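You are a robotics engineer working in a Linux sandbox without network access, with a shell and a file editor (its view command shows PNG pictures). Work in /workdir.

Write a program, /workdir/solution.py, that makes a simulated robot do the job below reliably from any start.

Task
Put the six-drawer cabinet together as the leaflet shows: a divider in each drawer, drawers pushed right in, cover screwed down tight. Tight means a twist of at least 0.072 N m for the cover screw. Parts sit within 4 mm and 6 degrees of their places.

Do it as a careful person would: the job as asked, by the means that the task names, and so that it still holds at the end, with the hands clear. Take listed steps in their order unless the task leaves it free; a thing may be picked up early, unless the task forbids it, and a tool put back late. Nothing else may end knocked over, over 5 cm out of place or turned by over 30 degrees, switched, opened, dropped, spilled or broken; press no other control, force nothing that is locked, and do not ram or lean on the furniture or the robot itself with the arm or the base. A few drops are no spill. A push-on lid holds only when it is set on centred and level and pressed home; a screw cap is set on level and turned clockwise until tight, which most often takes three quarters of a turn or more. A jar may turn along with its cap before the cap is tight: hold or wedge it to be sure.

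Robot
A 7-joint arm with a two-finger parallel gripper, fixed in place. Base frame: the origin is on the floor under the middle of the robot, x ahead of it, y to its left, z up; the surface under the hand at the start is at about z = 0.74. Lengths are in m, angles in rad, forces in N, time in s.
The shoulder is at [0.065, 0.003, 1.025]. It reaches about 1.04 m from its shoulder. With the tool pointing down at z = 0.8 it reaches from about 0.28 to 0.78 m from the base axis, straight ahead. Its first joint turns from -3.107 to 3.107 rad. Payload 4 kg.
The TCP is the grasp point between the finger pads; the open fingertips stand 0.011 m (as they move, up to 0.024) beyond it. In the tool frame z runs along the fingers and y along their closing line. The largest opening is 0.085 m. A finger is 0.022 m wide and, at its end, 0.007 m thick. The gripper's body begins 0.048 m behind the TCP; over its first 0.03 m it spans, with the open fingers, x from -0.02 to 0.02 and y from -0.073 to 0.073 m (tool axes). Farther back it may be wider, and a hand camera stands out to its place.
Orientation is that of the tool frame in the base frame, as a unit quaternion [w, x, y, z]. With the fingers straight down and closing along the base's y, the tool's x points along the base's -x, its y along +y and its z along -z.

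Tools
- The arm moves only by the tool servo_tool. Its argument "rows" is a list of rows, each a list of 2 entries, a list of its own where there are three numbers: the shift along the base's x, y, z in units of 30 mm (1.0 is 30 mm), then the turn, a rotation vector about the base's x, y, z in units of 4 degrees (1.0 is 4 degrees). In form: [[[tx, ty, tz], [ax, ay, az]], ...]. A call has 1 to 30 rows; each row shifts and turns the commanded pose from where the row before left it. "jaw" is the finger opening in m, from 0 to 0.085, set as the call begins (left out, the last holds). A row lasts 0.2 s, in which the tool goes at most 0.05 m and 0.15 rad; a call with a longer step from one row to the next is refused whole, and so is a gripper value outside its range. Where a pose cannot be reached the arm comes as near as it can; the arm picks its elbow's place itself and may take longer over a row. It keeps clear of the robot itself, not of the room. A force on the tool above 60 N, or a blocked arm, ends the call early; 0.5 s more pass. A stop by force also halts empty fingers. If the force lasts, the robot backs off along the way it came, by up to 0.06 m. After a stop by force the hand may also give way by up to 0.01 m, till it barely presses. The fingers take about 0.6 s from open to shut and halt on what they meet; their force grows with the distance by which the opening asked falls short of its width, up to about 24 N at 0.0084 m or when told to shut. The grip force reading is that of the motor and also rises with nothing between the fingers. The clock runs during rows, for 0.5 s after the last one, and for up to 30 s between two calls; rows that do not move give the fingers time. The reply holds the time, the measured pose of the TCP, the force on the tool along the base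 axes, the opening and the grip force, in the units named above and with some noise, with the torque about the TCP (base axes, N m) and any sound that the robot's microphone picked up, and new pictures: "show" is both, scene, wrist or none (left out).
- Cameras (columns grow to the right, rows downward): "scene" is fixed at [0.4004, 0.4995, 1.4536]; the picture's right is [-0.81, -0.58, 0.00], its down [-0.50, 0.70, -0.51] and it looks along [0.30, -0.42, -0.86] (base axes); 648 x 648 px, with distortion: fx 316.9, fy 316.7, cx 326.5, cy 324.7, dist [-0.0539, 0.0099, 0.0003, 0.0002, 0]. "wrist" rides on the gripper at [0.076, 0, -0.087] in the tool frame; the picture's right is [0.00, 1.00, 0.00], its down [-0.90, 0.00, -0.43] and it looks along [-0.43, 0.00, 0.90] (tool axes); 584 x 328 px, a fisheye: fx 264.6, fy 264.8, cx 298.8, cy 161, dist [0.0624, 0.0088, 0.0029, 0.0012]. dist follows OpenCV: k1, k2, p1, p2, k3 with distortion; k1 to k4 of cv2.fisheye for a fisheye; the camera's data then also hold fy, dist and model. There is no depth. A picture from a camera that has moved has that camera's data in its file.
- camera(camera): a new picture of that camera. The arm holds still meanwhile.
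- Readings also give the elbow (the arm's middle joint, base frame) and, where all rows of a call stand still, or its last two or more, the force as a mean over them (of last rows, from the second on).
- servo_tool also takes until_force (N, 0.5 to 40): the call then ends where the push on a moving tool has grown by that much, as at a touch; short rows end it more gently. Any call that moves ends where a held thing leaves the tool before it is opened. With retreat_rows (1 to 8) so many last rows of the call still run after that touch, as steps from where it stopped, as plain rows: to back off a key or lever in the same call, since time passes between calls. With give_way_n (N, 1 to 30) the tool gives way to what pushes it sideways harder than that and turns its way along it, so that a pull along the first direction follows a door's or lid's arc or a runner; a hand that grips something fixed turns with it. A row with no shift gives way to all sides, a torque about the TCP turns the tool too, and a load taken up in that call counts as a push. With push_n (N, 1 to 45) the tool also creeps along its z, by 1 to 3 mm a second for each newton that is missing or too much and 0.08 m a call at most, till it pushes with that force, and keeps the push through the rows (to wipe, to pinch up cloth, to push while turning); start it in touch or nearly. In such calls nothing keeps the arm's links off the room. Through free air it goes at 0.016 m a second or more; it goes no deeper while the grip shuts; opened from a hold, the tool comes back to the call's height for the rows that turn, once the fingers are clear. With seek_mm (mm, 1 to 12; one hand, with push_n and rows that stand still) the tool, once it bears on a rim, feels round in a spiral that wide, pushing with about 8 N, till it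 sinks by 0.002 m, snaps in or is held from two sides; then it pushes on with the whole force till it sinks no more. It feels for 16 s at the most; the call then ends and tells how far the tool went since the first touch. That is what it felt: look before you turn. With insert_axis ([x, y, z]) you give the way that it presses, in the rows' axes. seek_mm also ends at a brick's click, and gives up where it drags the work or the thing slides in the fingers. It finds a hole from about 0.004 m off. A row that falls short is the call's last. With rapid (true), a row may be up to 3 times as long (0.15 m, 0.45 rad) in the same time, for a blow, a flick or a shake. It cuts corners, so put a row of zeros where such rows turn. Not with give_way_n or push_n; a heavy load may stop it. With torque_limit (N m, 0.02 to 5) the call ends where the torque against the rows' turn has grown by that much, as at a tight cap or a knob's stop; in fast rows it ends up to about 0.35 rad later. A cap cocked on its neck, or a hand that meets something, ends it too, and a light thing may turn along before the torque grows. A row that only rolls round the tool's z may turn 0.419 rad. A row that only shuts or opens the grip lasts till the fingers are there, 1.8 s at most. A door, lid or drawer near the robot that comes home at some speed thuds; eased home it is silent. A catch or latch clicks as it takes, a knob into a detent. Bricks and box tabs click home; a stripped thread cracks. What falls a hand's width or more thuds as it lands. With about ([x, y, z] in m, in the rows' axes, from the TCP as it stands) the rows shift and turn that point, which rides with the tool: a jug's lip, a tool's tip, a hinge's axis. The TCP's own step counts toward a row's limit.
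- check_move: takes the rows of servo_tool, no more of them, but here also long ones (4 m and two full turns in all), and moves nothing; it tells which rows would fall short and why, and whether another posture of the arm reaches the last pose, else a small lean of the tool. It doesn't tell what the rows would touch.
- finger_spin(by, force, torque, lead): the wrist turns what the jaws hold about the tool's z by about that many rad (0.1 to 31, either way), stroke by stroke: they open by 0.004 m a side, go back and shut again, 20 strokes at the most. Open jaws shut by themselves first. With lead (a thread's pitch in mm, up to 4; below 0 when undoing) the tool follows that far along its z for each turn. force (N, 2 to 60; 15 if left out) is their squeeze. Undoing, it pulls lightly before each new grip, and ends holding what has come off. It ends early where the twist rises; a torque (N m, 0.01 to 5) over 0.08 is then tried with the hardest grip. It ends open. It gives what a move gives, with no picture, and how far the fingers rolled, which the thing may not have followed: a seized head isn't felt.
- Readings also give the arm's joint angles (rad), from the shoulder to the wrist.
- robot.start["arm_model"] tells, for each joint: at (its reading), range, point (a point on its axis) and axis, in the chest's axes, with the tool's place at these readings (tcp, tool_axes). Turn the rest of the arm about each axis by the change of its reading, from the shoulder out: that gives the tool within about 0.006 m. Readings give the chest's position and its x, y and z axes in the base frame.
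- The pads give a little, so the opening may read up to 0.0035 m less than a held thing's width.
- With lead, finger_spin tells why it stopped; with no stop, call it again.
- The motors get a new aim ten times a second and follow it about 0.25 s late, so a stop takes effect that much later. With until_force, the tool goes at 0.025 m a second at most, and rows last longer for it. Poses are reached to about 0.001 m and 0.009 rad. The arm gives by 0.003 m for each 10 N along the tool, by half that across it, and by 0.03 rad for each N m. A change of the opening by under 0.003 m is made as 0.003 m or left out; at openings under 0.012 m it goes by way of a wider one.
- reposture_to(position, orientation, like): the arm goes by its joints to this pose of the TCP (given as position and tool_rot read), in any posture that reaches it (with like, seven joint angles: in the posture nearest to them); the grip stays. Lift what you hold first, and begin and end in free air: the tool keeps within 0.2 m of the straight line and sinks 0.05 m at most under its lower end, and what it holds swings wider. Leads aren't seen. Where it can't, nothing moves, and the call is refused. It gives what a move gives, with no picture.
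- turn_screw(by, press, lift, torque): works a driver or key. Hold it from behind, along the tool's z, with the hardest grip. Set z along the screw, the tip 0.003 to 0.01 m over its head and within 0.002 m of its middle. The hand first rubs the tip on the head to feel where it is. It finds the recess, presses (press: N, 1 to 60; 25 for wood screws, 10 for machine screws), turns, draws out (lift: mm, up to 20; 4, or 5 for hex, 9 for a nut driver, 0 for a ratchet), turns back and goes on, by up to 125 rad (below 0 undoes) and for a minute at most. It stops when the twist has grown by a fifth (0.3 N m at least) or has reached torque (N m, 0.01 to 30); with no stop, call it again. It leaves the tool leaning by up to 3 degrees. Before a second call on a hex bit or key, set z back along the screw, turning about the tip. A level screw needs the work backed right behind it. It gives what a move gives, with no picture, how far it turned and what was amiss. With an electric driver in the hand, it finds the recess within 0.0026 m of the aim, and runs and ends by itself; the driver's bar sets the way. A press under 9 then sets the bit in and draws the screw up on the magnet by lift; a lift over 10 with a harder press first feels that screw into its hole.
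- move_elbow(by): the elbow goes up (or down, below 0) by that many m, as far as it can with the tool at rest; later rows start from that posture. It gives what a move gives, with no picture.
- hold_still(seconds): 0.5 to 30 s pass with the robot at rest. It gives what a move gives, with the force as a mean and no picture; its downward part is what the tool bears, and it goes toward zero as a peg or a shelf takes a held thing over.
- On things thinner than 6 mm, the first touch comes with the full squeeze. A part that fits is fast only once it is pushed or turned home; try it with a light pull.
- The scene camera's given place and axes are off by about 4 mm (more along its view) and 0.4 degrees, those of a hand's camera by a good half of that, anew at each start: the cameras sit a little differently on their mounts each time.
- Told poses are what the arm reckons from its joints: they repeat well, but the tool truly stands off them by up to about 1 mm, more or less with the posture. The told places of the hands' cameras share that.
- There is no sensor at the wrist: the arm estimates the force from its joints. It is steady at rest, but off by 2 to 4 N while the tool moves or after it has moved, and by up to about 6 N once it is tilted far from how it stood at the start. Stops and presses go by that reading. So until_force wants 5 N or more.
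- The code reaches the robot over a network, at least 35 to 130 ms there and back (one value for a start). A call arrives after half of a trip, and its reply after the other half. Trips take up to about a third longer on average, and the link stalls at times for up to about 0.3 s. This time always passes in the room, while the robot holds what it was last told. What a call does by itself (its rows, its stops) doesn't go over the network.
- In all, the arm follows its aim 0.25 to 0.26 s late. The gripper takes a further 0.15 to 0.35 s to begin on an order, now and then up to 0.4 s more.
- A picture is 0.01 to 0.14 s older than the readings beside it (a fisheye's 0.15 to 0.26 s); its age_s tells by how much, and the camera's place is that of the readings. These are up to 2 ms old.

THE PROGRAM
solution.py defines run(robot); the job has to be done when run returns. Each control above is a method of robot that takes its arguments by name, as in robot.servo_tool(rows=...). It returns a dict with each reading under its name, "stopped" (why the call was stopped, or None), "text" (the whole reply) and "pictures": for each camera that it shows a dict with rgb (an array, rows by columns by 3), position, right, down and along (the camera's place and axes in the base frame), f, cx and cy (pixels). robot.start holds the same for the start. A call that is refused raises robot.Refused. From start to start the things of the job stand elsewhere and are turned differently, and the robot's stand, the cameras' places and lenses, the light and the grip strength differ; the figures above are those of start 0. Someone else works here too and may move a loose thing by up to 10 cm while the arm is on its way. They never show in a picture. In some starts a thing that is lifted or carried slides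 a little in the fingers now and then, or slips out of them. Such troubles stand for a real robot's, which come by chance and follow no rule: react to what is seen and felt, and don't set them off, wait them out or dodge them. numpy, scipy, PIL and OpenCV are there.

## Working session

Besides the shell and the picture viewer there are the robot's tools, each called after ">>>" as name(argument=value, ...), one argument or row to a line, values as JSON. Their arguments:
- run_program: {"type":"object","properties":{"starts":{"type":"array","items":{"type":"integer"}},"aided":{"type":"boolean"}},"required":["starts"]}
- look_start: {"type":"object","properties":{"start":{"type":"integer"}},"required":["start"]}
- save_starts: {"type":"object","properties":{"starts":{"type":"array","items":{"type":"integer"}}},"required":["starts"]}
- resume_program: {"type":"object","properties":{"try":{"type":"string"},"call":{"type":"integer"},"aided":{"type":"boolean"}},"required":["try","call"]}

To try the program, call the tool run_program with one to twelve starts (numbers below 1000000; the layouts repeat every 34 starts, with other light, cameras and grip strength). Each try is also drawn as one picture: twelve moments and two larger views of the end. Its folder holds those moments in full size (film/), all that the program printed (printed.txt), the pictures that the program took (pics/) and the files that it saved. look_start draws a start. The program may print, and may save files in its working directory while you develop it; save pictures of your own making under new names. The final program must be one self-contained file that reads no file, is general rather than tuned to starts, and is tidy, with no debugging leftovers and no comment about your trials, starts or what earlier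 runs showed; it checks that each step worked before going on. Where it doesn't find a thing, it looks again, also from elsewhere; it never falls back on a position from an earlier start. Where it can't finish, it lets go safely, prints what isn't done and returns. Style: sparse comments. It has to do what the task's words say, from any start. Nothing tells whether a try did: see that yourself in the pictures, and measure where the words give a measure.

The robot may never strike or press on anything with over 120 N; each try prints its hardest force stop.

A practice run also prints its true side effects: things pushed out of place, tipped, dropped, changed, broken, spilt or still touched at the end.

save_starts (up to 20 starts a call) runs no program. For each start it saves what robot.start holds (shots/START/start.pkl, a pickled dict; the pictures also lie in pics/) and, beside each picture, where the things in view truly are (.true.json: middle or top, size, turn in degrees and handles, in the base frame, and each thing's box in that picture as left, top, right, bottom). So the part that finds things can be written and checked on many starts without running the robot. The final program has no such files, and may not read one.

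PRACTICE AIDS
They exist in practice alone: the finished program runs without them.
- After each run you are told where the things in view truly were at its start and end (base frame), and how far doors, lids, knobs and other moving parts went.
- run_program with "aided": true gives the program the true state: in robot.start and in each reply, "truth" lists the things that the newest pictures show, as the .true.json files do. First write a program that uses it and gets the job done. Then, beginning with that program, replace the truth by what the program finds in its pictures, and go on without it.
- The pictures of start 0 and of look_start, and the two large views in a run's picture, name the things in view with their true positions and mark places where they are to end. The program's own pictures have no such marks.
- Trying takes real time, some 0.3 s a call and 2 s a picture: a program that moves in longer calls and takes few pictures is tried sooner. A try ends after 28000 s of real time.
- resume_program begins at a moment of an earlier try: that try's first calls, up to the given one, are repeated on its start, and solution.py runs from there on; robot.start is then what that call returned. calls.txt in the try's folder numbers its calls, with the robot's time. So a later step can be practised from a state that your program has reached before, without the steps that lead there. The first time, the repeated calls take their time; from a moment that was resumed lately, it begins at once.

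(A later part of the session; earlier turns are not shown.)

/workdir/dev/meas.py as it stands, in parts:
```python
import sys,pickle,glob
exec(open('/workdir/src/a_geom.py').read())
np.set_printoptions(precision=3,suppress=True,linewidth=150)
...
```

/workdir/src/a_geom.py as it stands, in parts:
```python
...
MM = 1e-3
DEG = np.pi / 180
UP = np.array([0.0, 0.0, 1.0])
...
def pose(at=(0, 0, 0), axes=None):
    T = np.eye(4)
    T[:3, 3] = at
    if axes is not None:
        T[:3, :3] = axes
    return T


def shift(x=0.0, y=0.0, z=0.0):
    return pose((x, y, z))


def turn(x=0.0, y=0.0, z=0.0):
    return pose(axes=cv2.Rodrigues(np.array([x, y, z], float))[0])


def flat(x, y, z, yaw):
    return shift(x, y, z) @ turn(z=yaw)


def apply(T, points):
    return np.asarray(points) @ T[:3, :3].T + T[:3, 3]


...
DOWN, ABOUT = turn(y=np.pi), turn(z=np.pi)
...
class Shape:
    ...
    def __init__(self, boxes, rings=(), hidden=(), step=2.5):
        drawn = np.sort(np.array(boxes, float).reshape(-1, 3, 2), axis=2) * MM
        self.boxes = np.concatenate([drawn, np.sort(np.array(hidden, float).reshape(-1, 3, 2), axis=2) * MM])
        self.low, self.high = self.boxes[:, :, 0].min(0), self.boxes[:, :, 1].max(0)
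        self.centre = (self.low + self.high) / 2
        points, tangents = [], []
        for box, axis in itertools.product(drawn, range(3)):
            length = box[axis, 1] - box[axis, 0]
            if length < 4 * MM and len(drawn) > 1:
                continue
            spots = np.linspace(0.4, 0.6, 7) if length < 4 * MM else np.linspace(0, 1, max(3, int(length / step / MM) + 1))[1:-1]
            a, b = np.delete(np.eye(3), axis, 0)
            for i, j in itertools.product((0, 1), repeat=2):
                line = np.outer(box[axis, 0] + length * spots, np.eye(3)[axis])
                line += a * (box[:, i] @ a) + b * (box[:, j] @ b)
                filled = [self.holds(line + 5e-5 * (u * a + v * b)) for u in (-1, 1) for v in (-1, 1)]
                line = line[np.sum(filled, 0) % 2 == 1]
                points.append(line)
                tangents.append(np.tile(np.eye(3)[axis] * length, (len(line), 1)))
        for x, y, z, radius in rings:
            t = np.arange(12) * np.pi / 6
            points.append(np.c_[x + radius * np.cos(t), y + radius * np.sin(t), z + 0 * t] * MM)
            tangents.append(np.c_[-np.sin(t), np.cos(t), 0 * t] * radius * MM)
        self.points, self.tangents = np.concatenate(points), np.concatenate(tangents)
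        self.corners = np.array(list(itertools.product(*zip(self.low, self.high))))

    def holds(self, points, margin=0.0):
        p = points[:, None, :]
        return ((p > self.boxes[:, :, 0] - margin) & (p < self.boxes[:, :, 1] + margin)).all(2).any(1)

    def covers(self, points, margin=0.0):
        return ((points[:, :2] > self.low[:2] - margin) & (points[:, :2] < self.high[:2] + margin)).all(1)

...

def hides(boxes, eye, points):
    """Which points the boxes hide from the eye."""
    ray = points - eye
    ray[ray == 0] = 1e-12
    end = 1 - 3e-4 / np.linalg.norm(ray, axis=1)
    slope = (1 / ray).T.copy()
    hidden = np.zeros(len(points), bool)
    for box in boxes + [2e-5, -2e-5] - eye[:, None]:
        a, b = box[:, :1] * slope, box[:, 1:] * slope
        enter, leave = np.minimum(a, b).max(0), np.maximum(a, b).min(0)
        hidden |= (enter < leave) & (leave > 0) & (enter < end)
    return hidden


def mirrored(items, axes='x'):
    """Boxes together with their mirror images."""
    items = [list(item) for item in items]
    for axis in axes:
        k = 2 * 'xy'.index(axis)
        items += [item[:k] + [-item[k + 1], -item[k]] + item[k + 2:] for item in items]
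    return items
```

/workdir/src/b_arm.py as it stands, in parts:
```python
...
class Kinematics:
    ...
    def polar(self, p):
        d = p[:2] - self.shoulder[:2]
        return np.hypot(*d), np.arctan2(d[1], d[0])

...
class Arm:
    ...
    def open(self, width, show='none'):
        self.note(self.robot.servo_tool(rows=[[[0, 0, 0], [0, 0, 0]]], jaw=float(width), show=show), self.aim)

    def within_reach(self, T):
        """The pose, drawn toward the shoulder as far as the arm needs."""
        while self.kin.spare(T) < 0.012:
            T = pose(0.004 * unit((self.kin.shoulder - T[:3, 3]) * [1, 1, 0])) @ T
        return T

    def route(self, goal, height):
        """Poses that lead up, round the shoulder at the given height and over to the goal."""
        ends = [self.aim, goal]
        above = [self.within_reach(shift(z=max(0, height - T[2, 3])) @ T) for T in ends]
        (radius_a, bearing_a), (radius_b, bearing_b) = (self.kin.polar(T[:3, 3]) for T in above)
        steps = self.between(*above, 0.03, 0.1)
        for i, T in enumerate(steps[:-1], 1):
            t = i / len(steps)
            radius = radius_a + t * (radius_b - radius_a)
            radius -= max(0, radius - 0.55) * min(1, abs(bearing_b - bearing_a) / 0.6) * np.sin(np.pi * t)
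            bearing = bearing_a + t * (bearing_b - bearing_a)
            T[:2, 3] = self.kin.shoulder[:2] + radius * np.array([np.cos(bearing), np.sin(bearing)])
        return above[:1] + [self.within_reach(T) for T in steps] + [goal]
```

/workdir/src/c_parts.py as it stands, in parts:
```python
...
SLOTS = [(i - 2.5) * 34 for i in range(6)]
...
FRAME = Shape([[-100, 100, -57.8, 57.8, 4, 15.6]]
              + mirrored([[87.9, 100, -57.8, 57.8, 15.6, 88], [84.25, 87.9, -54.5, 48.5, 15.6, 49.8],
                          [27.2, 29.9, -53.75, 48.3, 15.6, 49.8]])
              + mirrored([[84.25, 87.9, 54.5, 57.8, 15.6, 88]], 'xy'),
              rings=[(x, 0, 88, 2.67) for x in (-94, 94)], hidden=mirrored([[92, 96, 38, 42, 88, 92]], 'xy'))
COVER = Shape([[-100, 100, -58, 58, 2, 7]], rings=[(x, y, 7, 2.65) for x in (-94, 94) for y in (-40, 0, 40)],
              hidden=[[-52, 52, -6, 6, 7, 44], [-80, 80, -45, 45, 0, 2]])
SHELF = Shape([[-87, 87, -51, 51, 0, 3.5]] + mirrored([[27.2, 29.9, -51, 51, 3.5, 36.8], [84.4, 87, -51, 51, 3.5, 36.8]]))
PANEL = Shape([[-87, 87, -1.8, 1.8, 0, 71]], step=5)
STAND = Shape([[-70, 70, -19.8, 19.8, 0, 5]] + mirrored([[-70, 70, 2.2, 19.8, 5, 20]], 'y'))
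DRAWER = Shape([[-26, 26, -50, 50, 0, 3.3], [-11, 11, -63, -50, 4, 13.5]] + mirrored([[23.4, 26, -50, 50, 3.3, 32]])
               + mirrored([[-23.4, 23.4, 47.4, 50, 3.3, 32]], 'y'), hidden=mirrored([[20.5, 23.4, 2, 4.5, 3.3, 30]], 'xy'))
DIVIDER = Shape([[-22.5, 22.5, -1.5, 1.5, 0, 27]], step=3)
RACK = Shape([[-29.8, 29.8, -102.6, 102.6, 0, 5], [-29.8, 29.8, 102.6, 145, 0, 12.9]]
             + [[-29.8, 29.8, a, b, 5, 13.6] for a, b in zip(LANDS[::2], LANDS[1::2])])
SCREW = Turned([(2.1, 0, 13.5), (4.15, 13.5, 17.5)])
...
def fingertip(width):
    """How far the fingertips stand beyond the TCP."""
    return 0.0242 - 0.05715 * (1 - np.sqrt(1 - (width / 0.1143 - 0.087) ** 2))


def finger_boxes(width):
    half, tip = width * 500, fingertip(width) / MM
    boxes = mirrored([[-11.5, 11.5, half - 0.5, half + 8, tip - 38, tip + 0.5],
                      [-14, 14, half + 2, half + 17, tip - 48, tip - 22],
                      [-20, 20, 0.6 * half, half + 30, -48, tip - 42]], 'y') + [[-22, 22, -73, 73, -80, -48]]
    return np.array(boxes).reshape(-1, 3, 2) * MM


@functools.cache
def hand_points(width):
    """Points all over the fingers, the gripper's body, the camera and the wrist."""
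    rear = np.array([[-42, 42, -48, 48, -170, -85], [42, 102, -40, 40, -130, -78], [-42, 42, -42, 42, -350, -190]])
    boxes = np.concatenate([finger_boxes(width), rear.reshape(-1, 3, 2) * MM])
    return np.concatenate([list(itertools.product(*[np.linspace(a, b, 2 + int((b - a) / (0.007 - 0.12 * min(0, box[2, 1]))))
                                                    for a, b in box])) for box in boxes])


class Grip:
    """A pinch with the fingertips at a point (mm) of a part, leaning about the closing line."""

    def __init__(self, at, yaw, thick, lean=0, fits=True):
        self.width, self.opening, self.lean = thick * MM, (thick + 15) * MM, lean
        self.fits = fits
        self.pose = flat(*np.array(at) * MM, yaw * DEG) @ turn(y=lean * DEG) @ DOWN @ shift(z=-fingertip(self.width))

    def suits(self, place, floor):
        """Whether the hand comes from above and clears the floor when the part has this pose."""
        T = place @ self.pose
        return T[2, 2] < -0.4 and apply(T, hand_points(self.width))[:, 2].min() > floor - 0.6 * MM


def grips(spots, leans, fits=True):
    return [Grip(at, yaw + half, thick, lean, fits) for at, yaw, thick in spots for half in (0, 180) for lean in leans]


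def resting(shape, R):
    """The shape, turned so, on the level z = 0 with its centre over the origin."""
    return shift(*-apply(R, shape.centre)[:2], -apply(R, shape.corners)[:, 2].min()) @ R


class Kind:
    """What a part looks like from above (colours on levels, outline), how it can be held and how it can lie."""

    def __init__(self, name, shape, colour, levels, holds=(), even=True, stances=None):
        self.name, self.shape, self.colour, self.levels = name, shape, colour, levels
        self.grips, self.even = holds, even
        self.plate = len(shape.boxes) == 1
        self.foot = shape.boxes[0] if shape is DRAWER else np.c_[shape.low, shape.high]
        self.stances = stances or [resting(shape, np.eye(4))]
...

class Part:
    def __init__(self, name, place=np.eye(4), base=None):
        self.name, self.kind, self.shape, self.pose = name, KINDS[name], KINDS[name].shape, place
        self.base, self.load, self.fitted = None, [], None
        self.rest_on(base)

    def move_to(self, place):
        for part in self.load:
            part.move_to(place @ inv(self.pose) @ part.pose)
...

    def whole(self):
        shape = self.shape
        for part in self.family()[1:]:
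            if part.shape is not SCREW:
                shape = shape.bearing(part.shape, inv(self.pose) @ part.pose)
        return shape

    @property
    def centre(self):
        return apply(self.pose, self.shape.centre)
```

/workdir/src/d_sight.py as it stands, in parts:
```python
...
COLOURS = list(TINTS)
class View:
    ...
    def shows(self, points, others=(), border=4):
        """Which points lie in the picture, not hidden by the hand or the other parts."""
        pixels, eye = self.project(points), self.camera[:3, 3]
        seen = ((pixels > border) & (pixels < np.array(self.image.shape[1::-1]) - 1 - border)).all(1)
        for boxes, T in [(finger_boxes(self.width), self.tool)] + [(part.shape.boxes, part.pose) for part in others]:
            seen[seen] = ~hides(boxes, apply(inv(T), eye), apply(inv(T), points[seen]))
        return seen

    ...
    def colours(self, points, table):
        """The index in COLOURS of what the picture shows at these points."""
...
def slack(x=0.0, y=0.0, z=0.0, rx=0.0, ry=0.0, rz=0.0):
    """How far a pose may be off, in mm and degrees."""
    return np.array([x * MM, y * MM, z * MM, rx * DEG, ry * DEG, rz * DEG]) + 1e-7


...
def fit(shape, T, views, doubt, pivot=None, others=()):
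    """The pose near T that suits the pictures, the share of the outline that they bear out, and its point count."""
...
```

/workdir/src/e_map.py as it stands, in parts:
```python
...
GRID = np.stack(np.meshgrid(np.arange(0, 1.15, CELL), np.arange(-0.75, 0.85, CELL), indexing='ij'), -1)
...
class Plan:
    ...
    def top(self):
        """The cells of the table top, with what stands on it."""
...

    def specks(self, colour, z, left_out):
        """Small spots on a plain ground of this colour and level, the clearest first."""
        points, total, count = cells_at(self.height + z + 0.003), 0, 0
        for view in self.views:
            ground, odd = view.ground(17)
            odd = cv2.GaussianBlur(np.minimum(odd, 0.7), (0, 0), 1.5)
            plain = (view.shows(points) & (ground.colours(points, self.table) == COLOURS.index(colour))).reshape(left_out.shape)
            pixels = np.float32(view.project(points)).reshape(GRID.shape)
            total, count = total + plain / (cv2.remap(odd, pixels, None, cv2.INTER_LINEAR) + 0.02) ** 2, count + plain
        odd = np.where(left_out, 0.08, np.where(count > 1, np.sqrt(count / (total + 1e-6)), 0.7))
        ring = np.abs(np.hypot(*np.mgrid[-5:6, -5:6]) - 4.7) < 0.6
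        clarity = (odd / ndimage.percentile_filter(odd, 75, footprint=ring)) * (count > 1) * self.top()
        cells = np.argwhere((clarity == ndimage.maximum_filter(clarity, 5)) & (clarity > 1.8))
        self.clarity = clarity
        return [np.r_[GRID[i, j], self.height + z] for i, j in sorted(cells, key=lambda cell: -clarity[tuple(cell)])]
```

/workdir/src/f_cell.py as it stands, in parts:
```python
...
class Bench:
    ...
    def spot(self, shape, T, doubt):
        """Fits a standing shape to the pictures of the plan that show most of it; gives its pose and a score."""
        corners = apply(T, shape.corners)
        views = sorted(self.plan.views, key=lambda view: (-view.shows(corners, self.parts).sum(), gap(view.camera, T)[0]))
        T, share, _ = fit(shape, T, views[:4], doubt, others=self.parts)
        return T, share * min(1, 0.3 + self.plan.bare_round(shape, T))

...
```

```bash
cd /workdir && cp -r src v/src_before_recovery && python - <<'E'
def sub(f,a,b):
    s=open(f).read(); assert s.count(a)==1,(f,a,s.count(a)); open(f,'w').write(s.replace(a,b))
def between(f,a,b,new):
    s=open(f).read(); i=s.index(a); j=s.index(b,i) if b else len(s); open(f,'w').write(s[:i]+new+s[j:])

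# ---- geometry
sub('src/a_geom.py',"filled = [self.holds(line + 5e-5 * (u * a + v * b))","filled = [inside(self.boxes, line + 5e-5 * (u * a + v * b))")
between('src/a_geom.py',"    def holds(","    def covers(","")
between('src/a_geom.py',"def hides(","def mirrored",'''def inside(boxes, points, margin=0.0):
    p = points[:, None, :]
    return ((p > boxes[:, :, 0] - margin) & (p < boxes[:, :, 1] + margin)).all(2).any(1)


def hides(boxes, eye, points):
    """Which points the boxes hide from the eye."""
    hidden = np.zeros(len(points), bool)
    tried = hides(np.c_[boxes.min((0, 2)), boxes.max((0, 2))][None], eye, points) if len(boxes) > 1 else ~hidden
    ray = points[tried] - eye
    ray[ray == 0] = 1e-12
    end, slope = 1 - 3e-4 / np.linalg.norm(ray, axis=1), (1 / ray).T.copy()
    for box in boxes + [2e-5, -2e-5] - eye[:, None] if len(ray) else ():
        a, b = box[:, :1] * slope, box[:, 1:] * slope
        enter, leave = np.minimum(a, b).max(0), np.maximum(a, b).min(0)
        hidden[tried] |= (enter < leave) & (leave > 0) & (enter < end)
    return hidden


''')

# ---- arm
between('src/b_arm.py',"    def route(",None,'''    def route(self, goal, rise):
        """Poses that lead up, round the shoulder and over to the goal; rise tells how far a pose is too low."""
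        def raised(T):
            return self.within_reach(shift(z=max(0, rise(T))) @ T)

        above = [raised(self.aim), raised(goal)]
        (radius_a, bearing_a), (radius_b, bearing_b) = (self.kin.polar(T[:3, 3]) for T in above)
        steps = self.between(*above, 0.03, 0.1)
        for i, T in enumerate(steps[:-1], 1):
            t = i / len(steps)
            radius = radius_a + t * (radius_b - radius_a)
            radius -= max(0, radius - 0.55) * min(1, abs(bearing_b - bearing_a) / 0.6) * np.sin(np.pi * t)
            bearing = bearing_a + t * (bearing_b - bearing_a)
            T[:2, 3] = self.kin.shoulder[:2] + radius * np.array([np.cos(bearing), np.sin(bearing)])
        return above[:1] + [raised(T) for T in steps] + [goal]
''')

# ---- parts
between('src/c_parts.py',"@functools.cache\ndef hand_points","class Part:",'''@functools.cache
def hand(width):
    """Boxes round the fingers, the gripper's body, the camera and the wrist, and points all over them."""
    rear = np.array([[-42, 42, -48, 48, -170, -85], [42, 102, -40, 40, -130, -78], [-42, 42, -42, 42, -350, -190]])
    boxes = np.concatenate([finger_boxes(width), rear.reshape(-1, 3, 2) * MM])
    spots = [[np.linspace(a, b, 2 + int((b - a) / (0.007 - 0.12 * min(0, box[2, 1])))) for a, b in box] for box in boxes]
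    return boxes, np.concatenate([list(itertools.product(*axes)) for axes in spots])


def contacts(shape, T, width, margins):
    """For each margin, how many points of a shape and of the hand, at pose T in its frame, are that near the other."""
    boxes, points = hand(width)
    points = apply(T, points)
    points = points[inside(np.c_[shape.low, shape.high][None], points, 0.015)]
    edges = apply(inv(T), shape.points) if len(points) else points
    return np.array([inside(shape.boxes, points, margin).sum() + inside(boxes, edges, margin).sum() for margin in margins])


class Grip:
    """A pinch: the fingertips' pose in a part's frame, the thickness there, and what speaks against it."""

    def __init__(self, tip, width, cost, sort=None):
        self.width, self.opening, self.cost, self.sort = width, min(width + 0.015, 0.085), cost, sort
        self.pose = tip @ shift(z=-fingertip(width))

    def suits(self, place, floor):
        """Whether the hand comes from above and clears the floor when the part has this pose."""
        T = place @ self.pose
        return T[2, 2] < -0.4 and (hand(self.width)[1] @ T[2, :3]).min() + T[2, 3] > floor - 0.7 * MM


def grips(at, yaws, thick, leans=(0,)):
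    """Pinches from above with the fingertips at a point (mm), leaning about the closing line."""
    return [Grip(flat(*np.array(at) * MM, yaw * DEG) @ turn(y=lean * DEG) @ DOWN, thick * MM, abs(lean) / 25)
            for yaw in yaws for lean in leans]


@functools.cache
def pinches(kind):
    """Grips from all round across each of a kind's bars: deep, shallow, or with the tips flush with a far face."""
    found = []
    for bar, (axis, box) in enumerate(kind.bars):
        box = np.reshape(box, (3, 2)) * MM
        across, *plane = np.roll(np.eye(3), -'xyz'.index(axis), 0)
        half, plane = np.ptp(box, axis=1) / 2, np.array(plane)
        face = np.array(list(itertools.product(np.arange(-29, 30, 2) / 30, repeat=2))) @ (plane * half)
        for angle in range(0, 360, 15):
            z = np.array([np.cos(angle * DEG), np.sin(angle * DEG)]) @ plane
            x = np.cross(across, z)
            for side in np.linspace(-1, 1, 11) * max((face @ x).max(), 0.018):
                strip = face[np.abs(face @ x - side) < 0.0105] @ z
                if not len(strip):
                    continue
                flush = [(abs(n) @ half - 0.0003 - side * (n @ x) - 0.011 * abs(n @ x)) / (n @ z)
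                         for n in np.r_[plane, -plane] if n @ z > 0.3]
                for depth in {round(min(d, strip.min() + 0.016), 4) for d in flush + [1, strip.min() + 0.007]}:
                    area = np.sum(strip < depth) * np.prod(plane @ half) / (15 * MM) ** 2
                    tip = pose(box.mean(1) + side * x + depth * z, np.c_[x, across, z])
                    lever = np.linalg.norm(plane @ (tip[:3, 3] - apply(kind.bar_frame, kind.shape.centre)))
                    for back in (0, 1) if area > 3 else ():
                        cost = 1.2 / np.sqrt(area) + kind.heft * lever
                        found.append(Grip(inv(kind.bar_frame) @ tip @ turn(z=back * np.pi), 2 * half @ across, cost, (bar, angle, back)))
    return [grip for grip in found if kind.shape is SCREW
            or not any(contacts(kind.shape, grip.pose, width, [0]) for width in (grip.opening, grip.width + 0.0015))]


def resting(shape, *turns, sunk=0.0):
    """The shape after each of these turns (degrees about x and y), on the level z = 0 with its centre over the origin."""
    turns = [turn(x * DEG, y * DEG) for x, y in turns]
    return [shift(*-apply(R, shape.centre)[:2], -apply(R, shape.corners)[:, 2].min() - sunk) @ R for R in turns]


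class Kind:
    """What a part looks like from above, how it is held to fit it, where else it can be pinched, and how it can rest.

    The stances come in ranks, the proper one first; those that are sunk stand in a slot of the holder.
    """

    def __init__(self, shape, colour, levels=(), holds=(), bars=(), stances=None, even=True, holder=None, heft=6):
        self.shape, self.colour, self.levels, self.grips, self.bars = shape, colour, levels, holds, bars
        self.even, self.holder, self.heft = even, holder, heft
        self.foot = shape.boxes[0] if shape is DRAWER else np.c_[shape.low, shape.high]
        self.stances = stances or [[np.eye(4)]]
        self.bar_frame = LYING if shape is SCREW else np.eye(4)


def drawer_kind(colour):
    bars = [('x', [-26, 26, -50, 50, 0, 32]), ('z', [-26, 26, -50, 50, 0, 32]), ('x', [-11, 11, -63, -50, 4, 13.5])]
    bars += [('x', wall) for wall in mirrored([[23.4, 26, -50, 50, 0, 32]])]
    bars += [('y', wall) for wall in mirrored([[-26, 26, 47.4, 50, 0, 32]], 'y')]
    return Kind(DRAWER, colour, (0.003, 0.028), grips((0, -48.7, 18), (0, 180), 2.6), bars,
                [[np.eye(4)], resting(DRAWER, (0, 90), (0, -90), (-90, 0))], even=False)


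SLIGHT = range(-20, 21, 10)
LYING = shift(-0.0087, 0, 0.0021) @ turn(y=81 * DEG)
KINDS = {
    'frame': Kind(FRAME, 'teal', (0.015, 0.045), bars=[('x', [-29.9, 29.9, -40, 40, 15.6, 49.8])], even=False, heft=40),
    'cover': Kind(COVER, 'teal', (0.005,), grips((0, 0, 26), (0, 180), 12, SLIGHT),
                  [('y', [-50, 50, -6, 6, 20, 44]), ('z', [-100, 100, -58, 58, 2, 7])], heft=15),
    'blue drawer': drawer_kind('blue'),
    'yellow drawer': drawer_kind('yellow'),
    'rack': Kind(RACK, 'wood', (0.003, 0.015), even=False),
    'stand': Kind(STAND, 'wood', (0.003, 0.015)),
    'shelf': Kind(SHELF, 'grey', (0.003, 0.015), grips((0, 0, 15), (90, 270), 59.8, SLIGHT),
                  [('x', [a, b, -51, 51, 0, 36.8]) for a, b in ((-29.9, 29.9), (27.2, 29.9), (-29.9, -27.2), (84.4, 87), (-87, -84.4))],
                  [[np.eye(4)], resting(SHELF, (90, 0), (-90, 0))], heft=12),
    # The panel is held off its middle, so that the camera looks down past one end.
    'back panel': Kind(PANEL, 'wood', (),
                       [grips((side * max(0, 22 + 2.1 * lean), 0, 48), [90 + side * 90], 3.6, [lean])[0]
                        for side in (-1, 1) for lean in SLIGHT],
                       [(axis, [-87, 87, -1.8, 1.8, 0, 71]) for axis in 'yz'],
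                       [resting(PANEL, (0, 0), (180, 0), sunk=0.014), resting(PANEL, (0, 90), (0, -90), sunk=0.014),
                        resting(PANEL, (90, 0), (-90, 0))], holder='stand', heft=12),
    'divider': Kind(DIVIDER, 'grey', (), grips((0, 0, 13), (0, 180), 3), [(axis, [-22.5, 22.5, -1.5, 1.5, 0, 27]) for axis in 'xyz'],
                    [resting(DIVIDER, (0, 0), (180, 0), sunk=0.0055), resting(DIVIDER, (90, 0), (-90, 0))], holder='rack'),
    # A lying screw is taken by its head between the pads' corners, which leaves its tip free.
    'screw': Kind(SCREW, 'grey', (), grips((0, 0, 12.5), range(0, 360, 30), 8.5) + grips((-6.7, 0, 10.6), [0], 8.5, [-18]),
                  [('y', [4, 9, -4.25, 4.25, 0, 6.5]), ('x', [-8.9, 8.9, -2.1, 2.1, 0, 4.2])], [[LYING]]),
}
SEATS = {'stand': [shift(z=0.005)], 'rack': [shift(0, y * MM, 0.005) for y in SLOTS]}
RIMS = {'stand': 0.02, 'rack': 0.0136}


''')
sub('src/c_parts.py',"self.base, self.load, self.fitted = None, [], None","self.base, self.load, self.fallen, self.misses = None, [], False, 0")
sub('src/c_parts.py','''    @property
    def centre''','''    @property
    def fitted(self):
        return self.base is not None and self.base.name not in SEATS

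    @property
    def centre''')

# ---- sight
s=open('src/d_sight.py').read()
s+='''

# ---------------------------------------------------------------- finding a part that lies anyhow

def evidence(views, points, colour, table, parts):
    """Per point, from -1 to 1, how far the pictures tell of something of this colour that is none of the parts."""
    alike = np.array([view.colours(points, table) == COLOURS.index(colour) for view in views])
    some = np.flatnonzero(alike.any(0))
    votes, voters = np.zeros(len(some)), np.zeros(len(some))
    for view, match in zip(views, alike[:, some]):
        eye, seen = view.camera[:3, 3], view.shows(points[some], parts)
        behind = eye + 3 * (points[some[seen & match]] - eye)
        votes[seen & match] += np.where(view.shows(behind, [part for part in parts if part.kind.colour == colour]), 1, 0.25)
        votes[seen & ~match] -= 2
        voters += seen
    total = np.full(len(points), -1.0)
    total[some] = np.maximum(np.where(voters > 0, votes, -0.3) / (voters + 0.7), -1)
    return total


def likely_poses(shape, field, origin, cell, rng):
    """The poses that best fill what a field of evidence (a grid from origin on) marks out, after their scores."""
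    middle = (shape.points.min(0) + shape.points.max(0)) / 2 * UP
    edges = np.r_[shape.points[::len(shape.points) // 50 + 1], shape.boxes.transpose(0, 2, 1).reshape(-1, 3)]
    pull = np.minimum(0.7 * cell, shape.high - shape.centre)
    shell = np.array([p for p in itertools.product((-1, 0, 1), repeat=3) if np.abs(p).sum() > 1])
    points = np.r_[np.clip(edges, shape.low + pull, shape.high - pull),
                   shape.centre + shell * (shape.high - shape.centre + 2 * cell)] - middle
    weights = np.r_[np.full(len(edges), 1 / len(edges)), np.full(len(shell), -0.3 / len(shell))]
    points, radius = points / cell, np.linalg.norm(shape.high - shape.centre) / cell

    def score(R, at, blur):
        cells = (R.as_matrix() @ points.T + at[:, :, None]).transpose(1, 0, 2)
        return ndimage.map_coordinates(blur, cells, order=1, cval=-1) @ weights - 0.3

    marked = np.maximum(ndimage.gaussian_filter(np.maximum(field, 0), radius / 4), 0).ravel() ** 3 + 1e-12
    at = np.c_[np.unravel_index(rng.choice(len(marked), 20000, p=marked / marked.sum()), field.shape)] + 0.0
    R = Rotation.from_quat(rng.normal(size=(len(at), 4)))
    blurred = ndimage.gaussian_filter(field, 1.5)
    scores = score(R, at, blurred)
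    for stage, spread in enumerate(np.geomspace(0.3, 0.01, 20)):
        if stage == 8:
            blurred = ndimage.gaussian_filter(field, 0.6)
        keep = np.argsort(-scores)[:max(30, int(400 * 0.8 ** stage))]
        noise = rng.normal(size=(len(keep), 40, 6)) * spread * (np.arange(40) > 0)[:, None]
        at = (at[keep, None] + 0.5 * radius * noise[..., :3]).reshape(-1, 3)
        R = Rotation.from_rotvec(noise[..., 3:].reshape(-1, 3)) * R[np.repeat(keep, 40)]
        scores = score(R, at, blurred)
        best = scores.reshape(-1, 40).argmax(1) + 40 * np.arange(len(keep))
        R, at, scores = R[best], at[best], scores[best]
    found = []
    for i in np.argsort(-scores):
        T = pose(origin + cell * at[i], R[i].as_matrix()) @ pose(-middle)
        corners = cKDTree(apply(T, shape.corners))
        if all(corners.query(apply(other, shape.corners))[0].max() > 2 * cell for _, other in found):
            found.append((scores[i], T))
    return found


def locate(part, views, spot, height, table, parts):
    """The pose of a part that lies anyhow near a spot, and how well the pictures bear it out."""
    shape = part.shape
    radius = np.linalg.norm(shape.high - shape.centre)
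    cell, reach = min(0.0035, radius / 15), 1.2 * radius + 0.025
    origin = np.r_[spot[:2] - reach, max(height - cell / 2, spot[2] - reach)]
    grid = np.stack(np.mgrid[tuple(slice(a, b, cell) for a, b in zip(origin, spot + reach))], -1)
    field = evidence(views, grid.reshape(-1, 3), part.kind.colour, table, parts).reshape(grid.shape[:3])
    field[grid[..., 2] < height] -= 0.5
    middle = pose((shape.points.min(0) + shape.points.max(0)) / 2 * UP)
    flips = [middle @ turn(*np.pi * axis) @ inv(middle) for axis in np.r_[np.zeros((1, 3)), np.eye(3)]]
    found, best = likely_poses(shape, field, origin, cell, np.random.default_rng(len(views))), (-1, None)
    for filled, guess in found[:4]:
        guesses = [guess @ flip for flip in flips]
        for T in [max(guesses, key=lambda T: T[2, 2])] if part.kind.holder else guesses:
            tilt = 2.5 * cell / radius / DEG
            for doubt in (slack(3, 3, 3, 0.5, 0.5, 0.5), slack(0.7, 0.7, 0.7, tilt, tilt, tilt), slack(1.5, 1.5, 1.5, 2, 2, 2)):
                T, share, count = fit(shape, T, views, doubt, T @ middle, parts)
            sunk = max(0, height - apply(T, shape.boxes.transpose(0, 2, 1))[..., 2].min() - 0.003)
            merit = share * count / (count + 15) + 0.5 * min(0, filled + 0.1) - 30 * sunk + 0.02 * T[2, 2]
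            best = max(best, (merit, T), key=lambda option: option[0])
    return best[::-1]
'''
open('src/d_sight.py','w').write(s)

sub('src/e_map.py',"    def specks(",'''    def strays(self, part, parts, fixtures):
        """Spots where the part's colour shows beside the known parts, the likeliest first."""
        cells = np.argwhere(self.top()[::2, ::2])
        heights = self.height + np.arange(0.002, 0.14, 0.006)
        points = np.concatenate([np.c_[GRID[2 * cells[:, 0], 2 * cells[:, 1]], np.full(len(cells), z)] for z in heights])
        marks = np.maximum(evidence(self.views, points, part.kind.colour, self.table, parts) - 0.15, 0)
        marks[marks > 0] *= np.where(fixtures.query(points[marks > 0], distance_upper_bound=0.02)[0] < 1, 0.02, 1)
        field = np.zeros(GRID[::2, ::2].shape[:2] + heights.shape)
        field[cells[:, 0], cells[:, 1]] = marks.reshape(len(heights), -1).T
        field = ndimage.gaussian_filter(field, np.linalg.norm(part.shape.high - part.shape.centre) / 0.022, mode='constant')
        peaks = np.argwhere((field == ndimage.maximum_filter(field, 5)) & (field > 0.002))
        spots = np.c_[GRID[2 * peaks[:, 0], 2 * peaks[:, 1]], heights[peaks[:, 2]]]
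        return spots[np.argsort(-field[tuple(peaks.T)] / (0.02 + np.sum((spots - part.centre)[:, :2] ** 2, 1)))]

    def specks(''')
E
```

```text
(no output)
```

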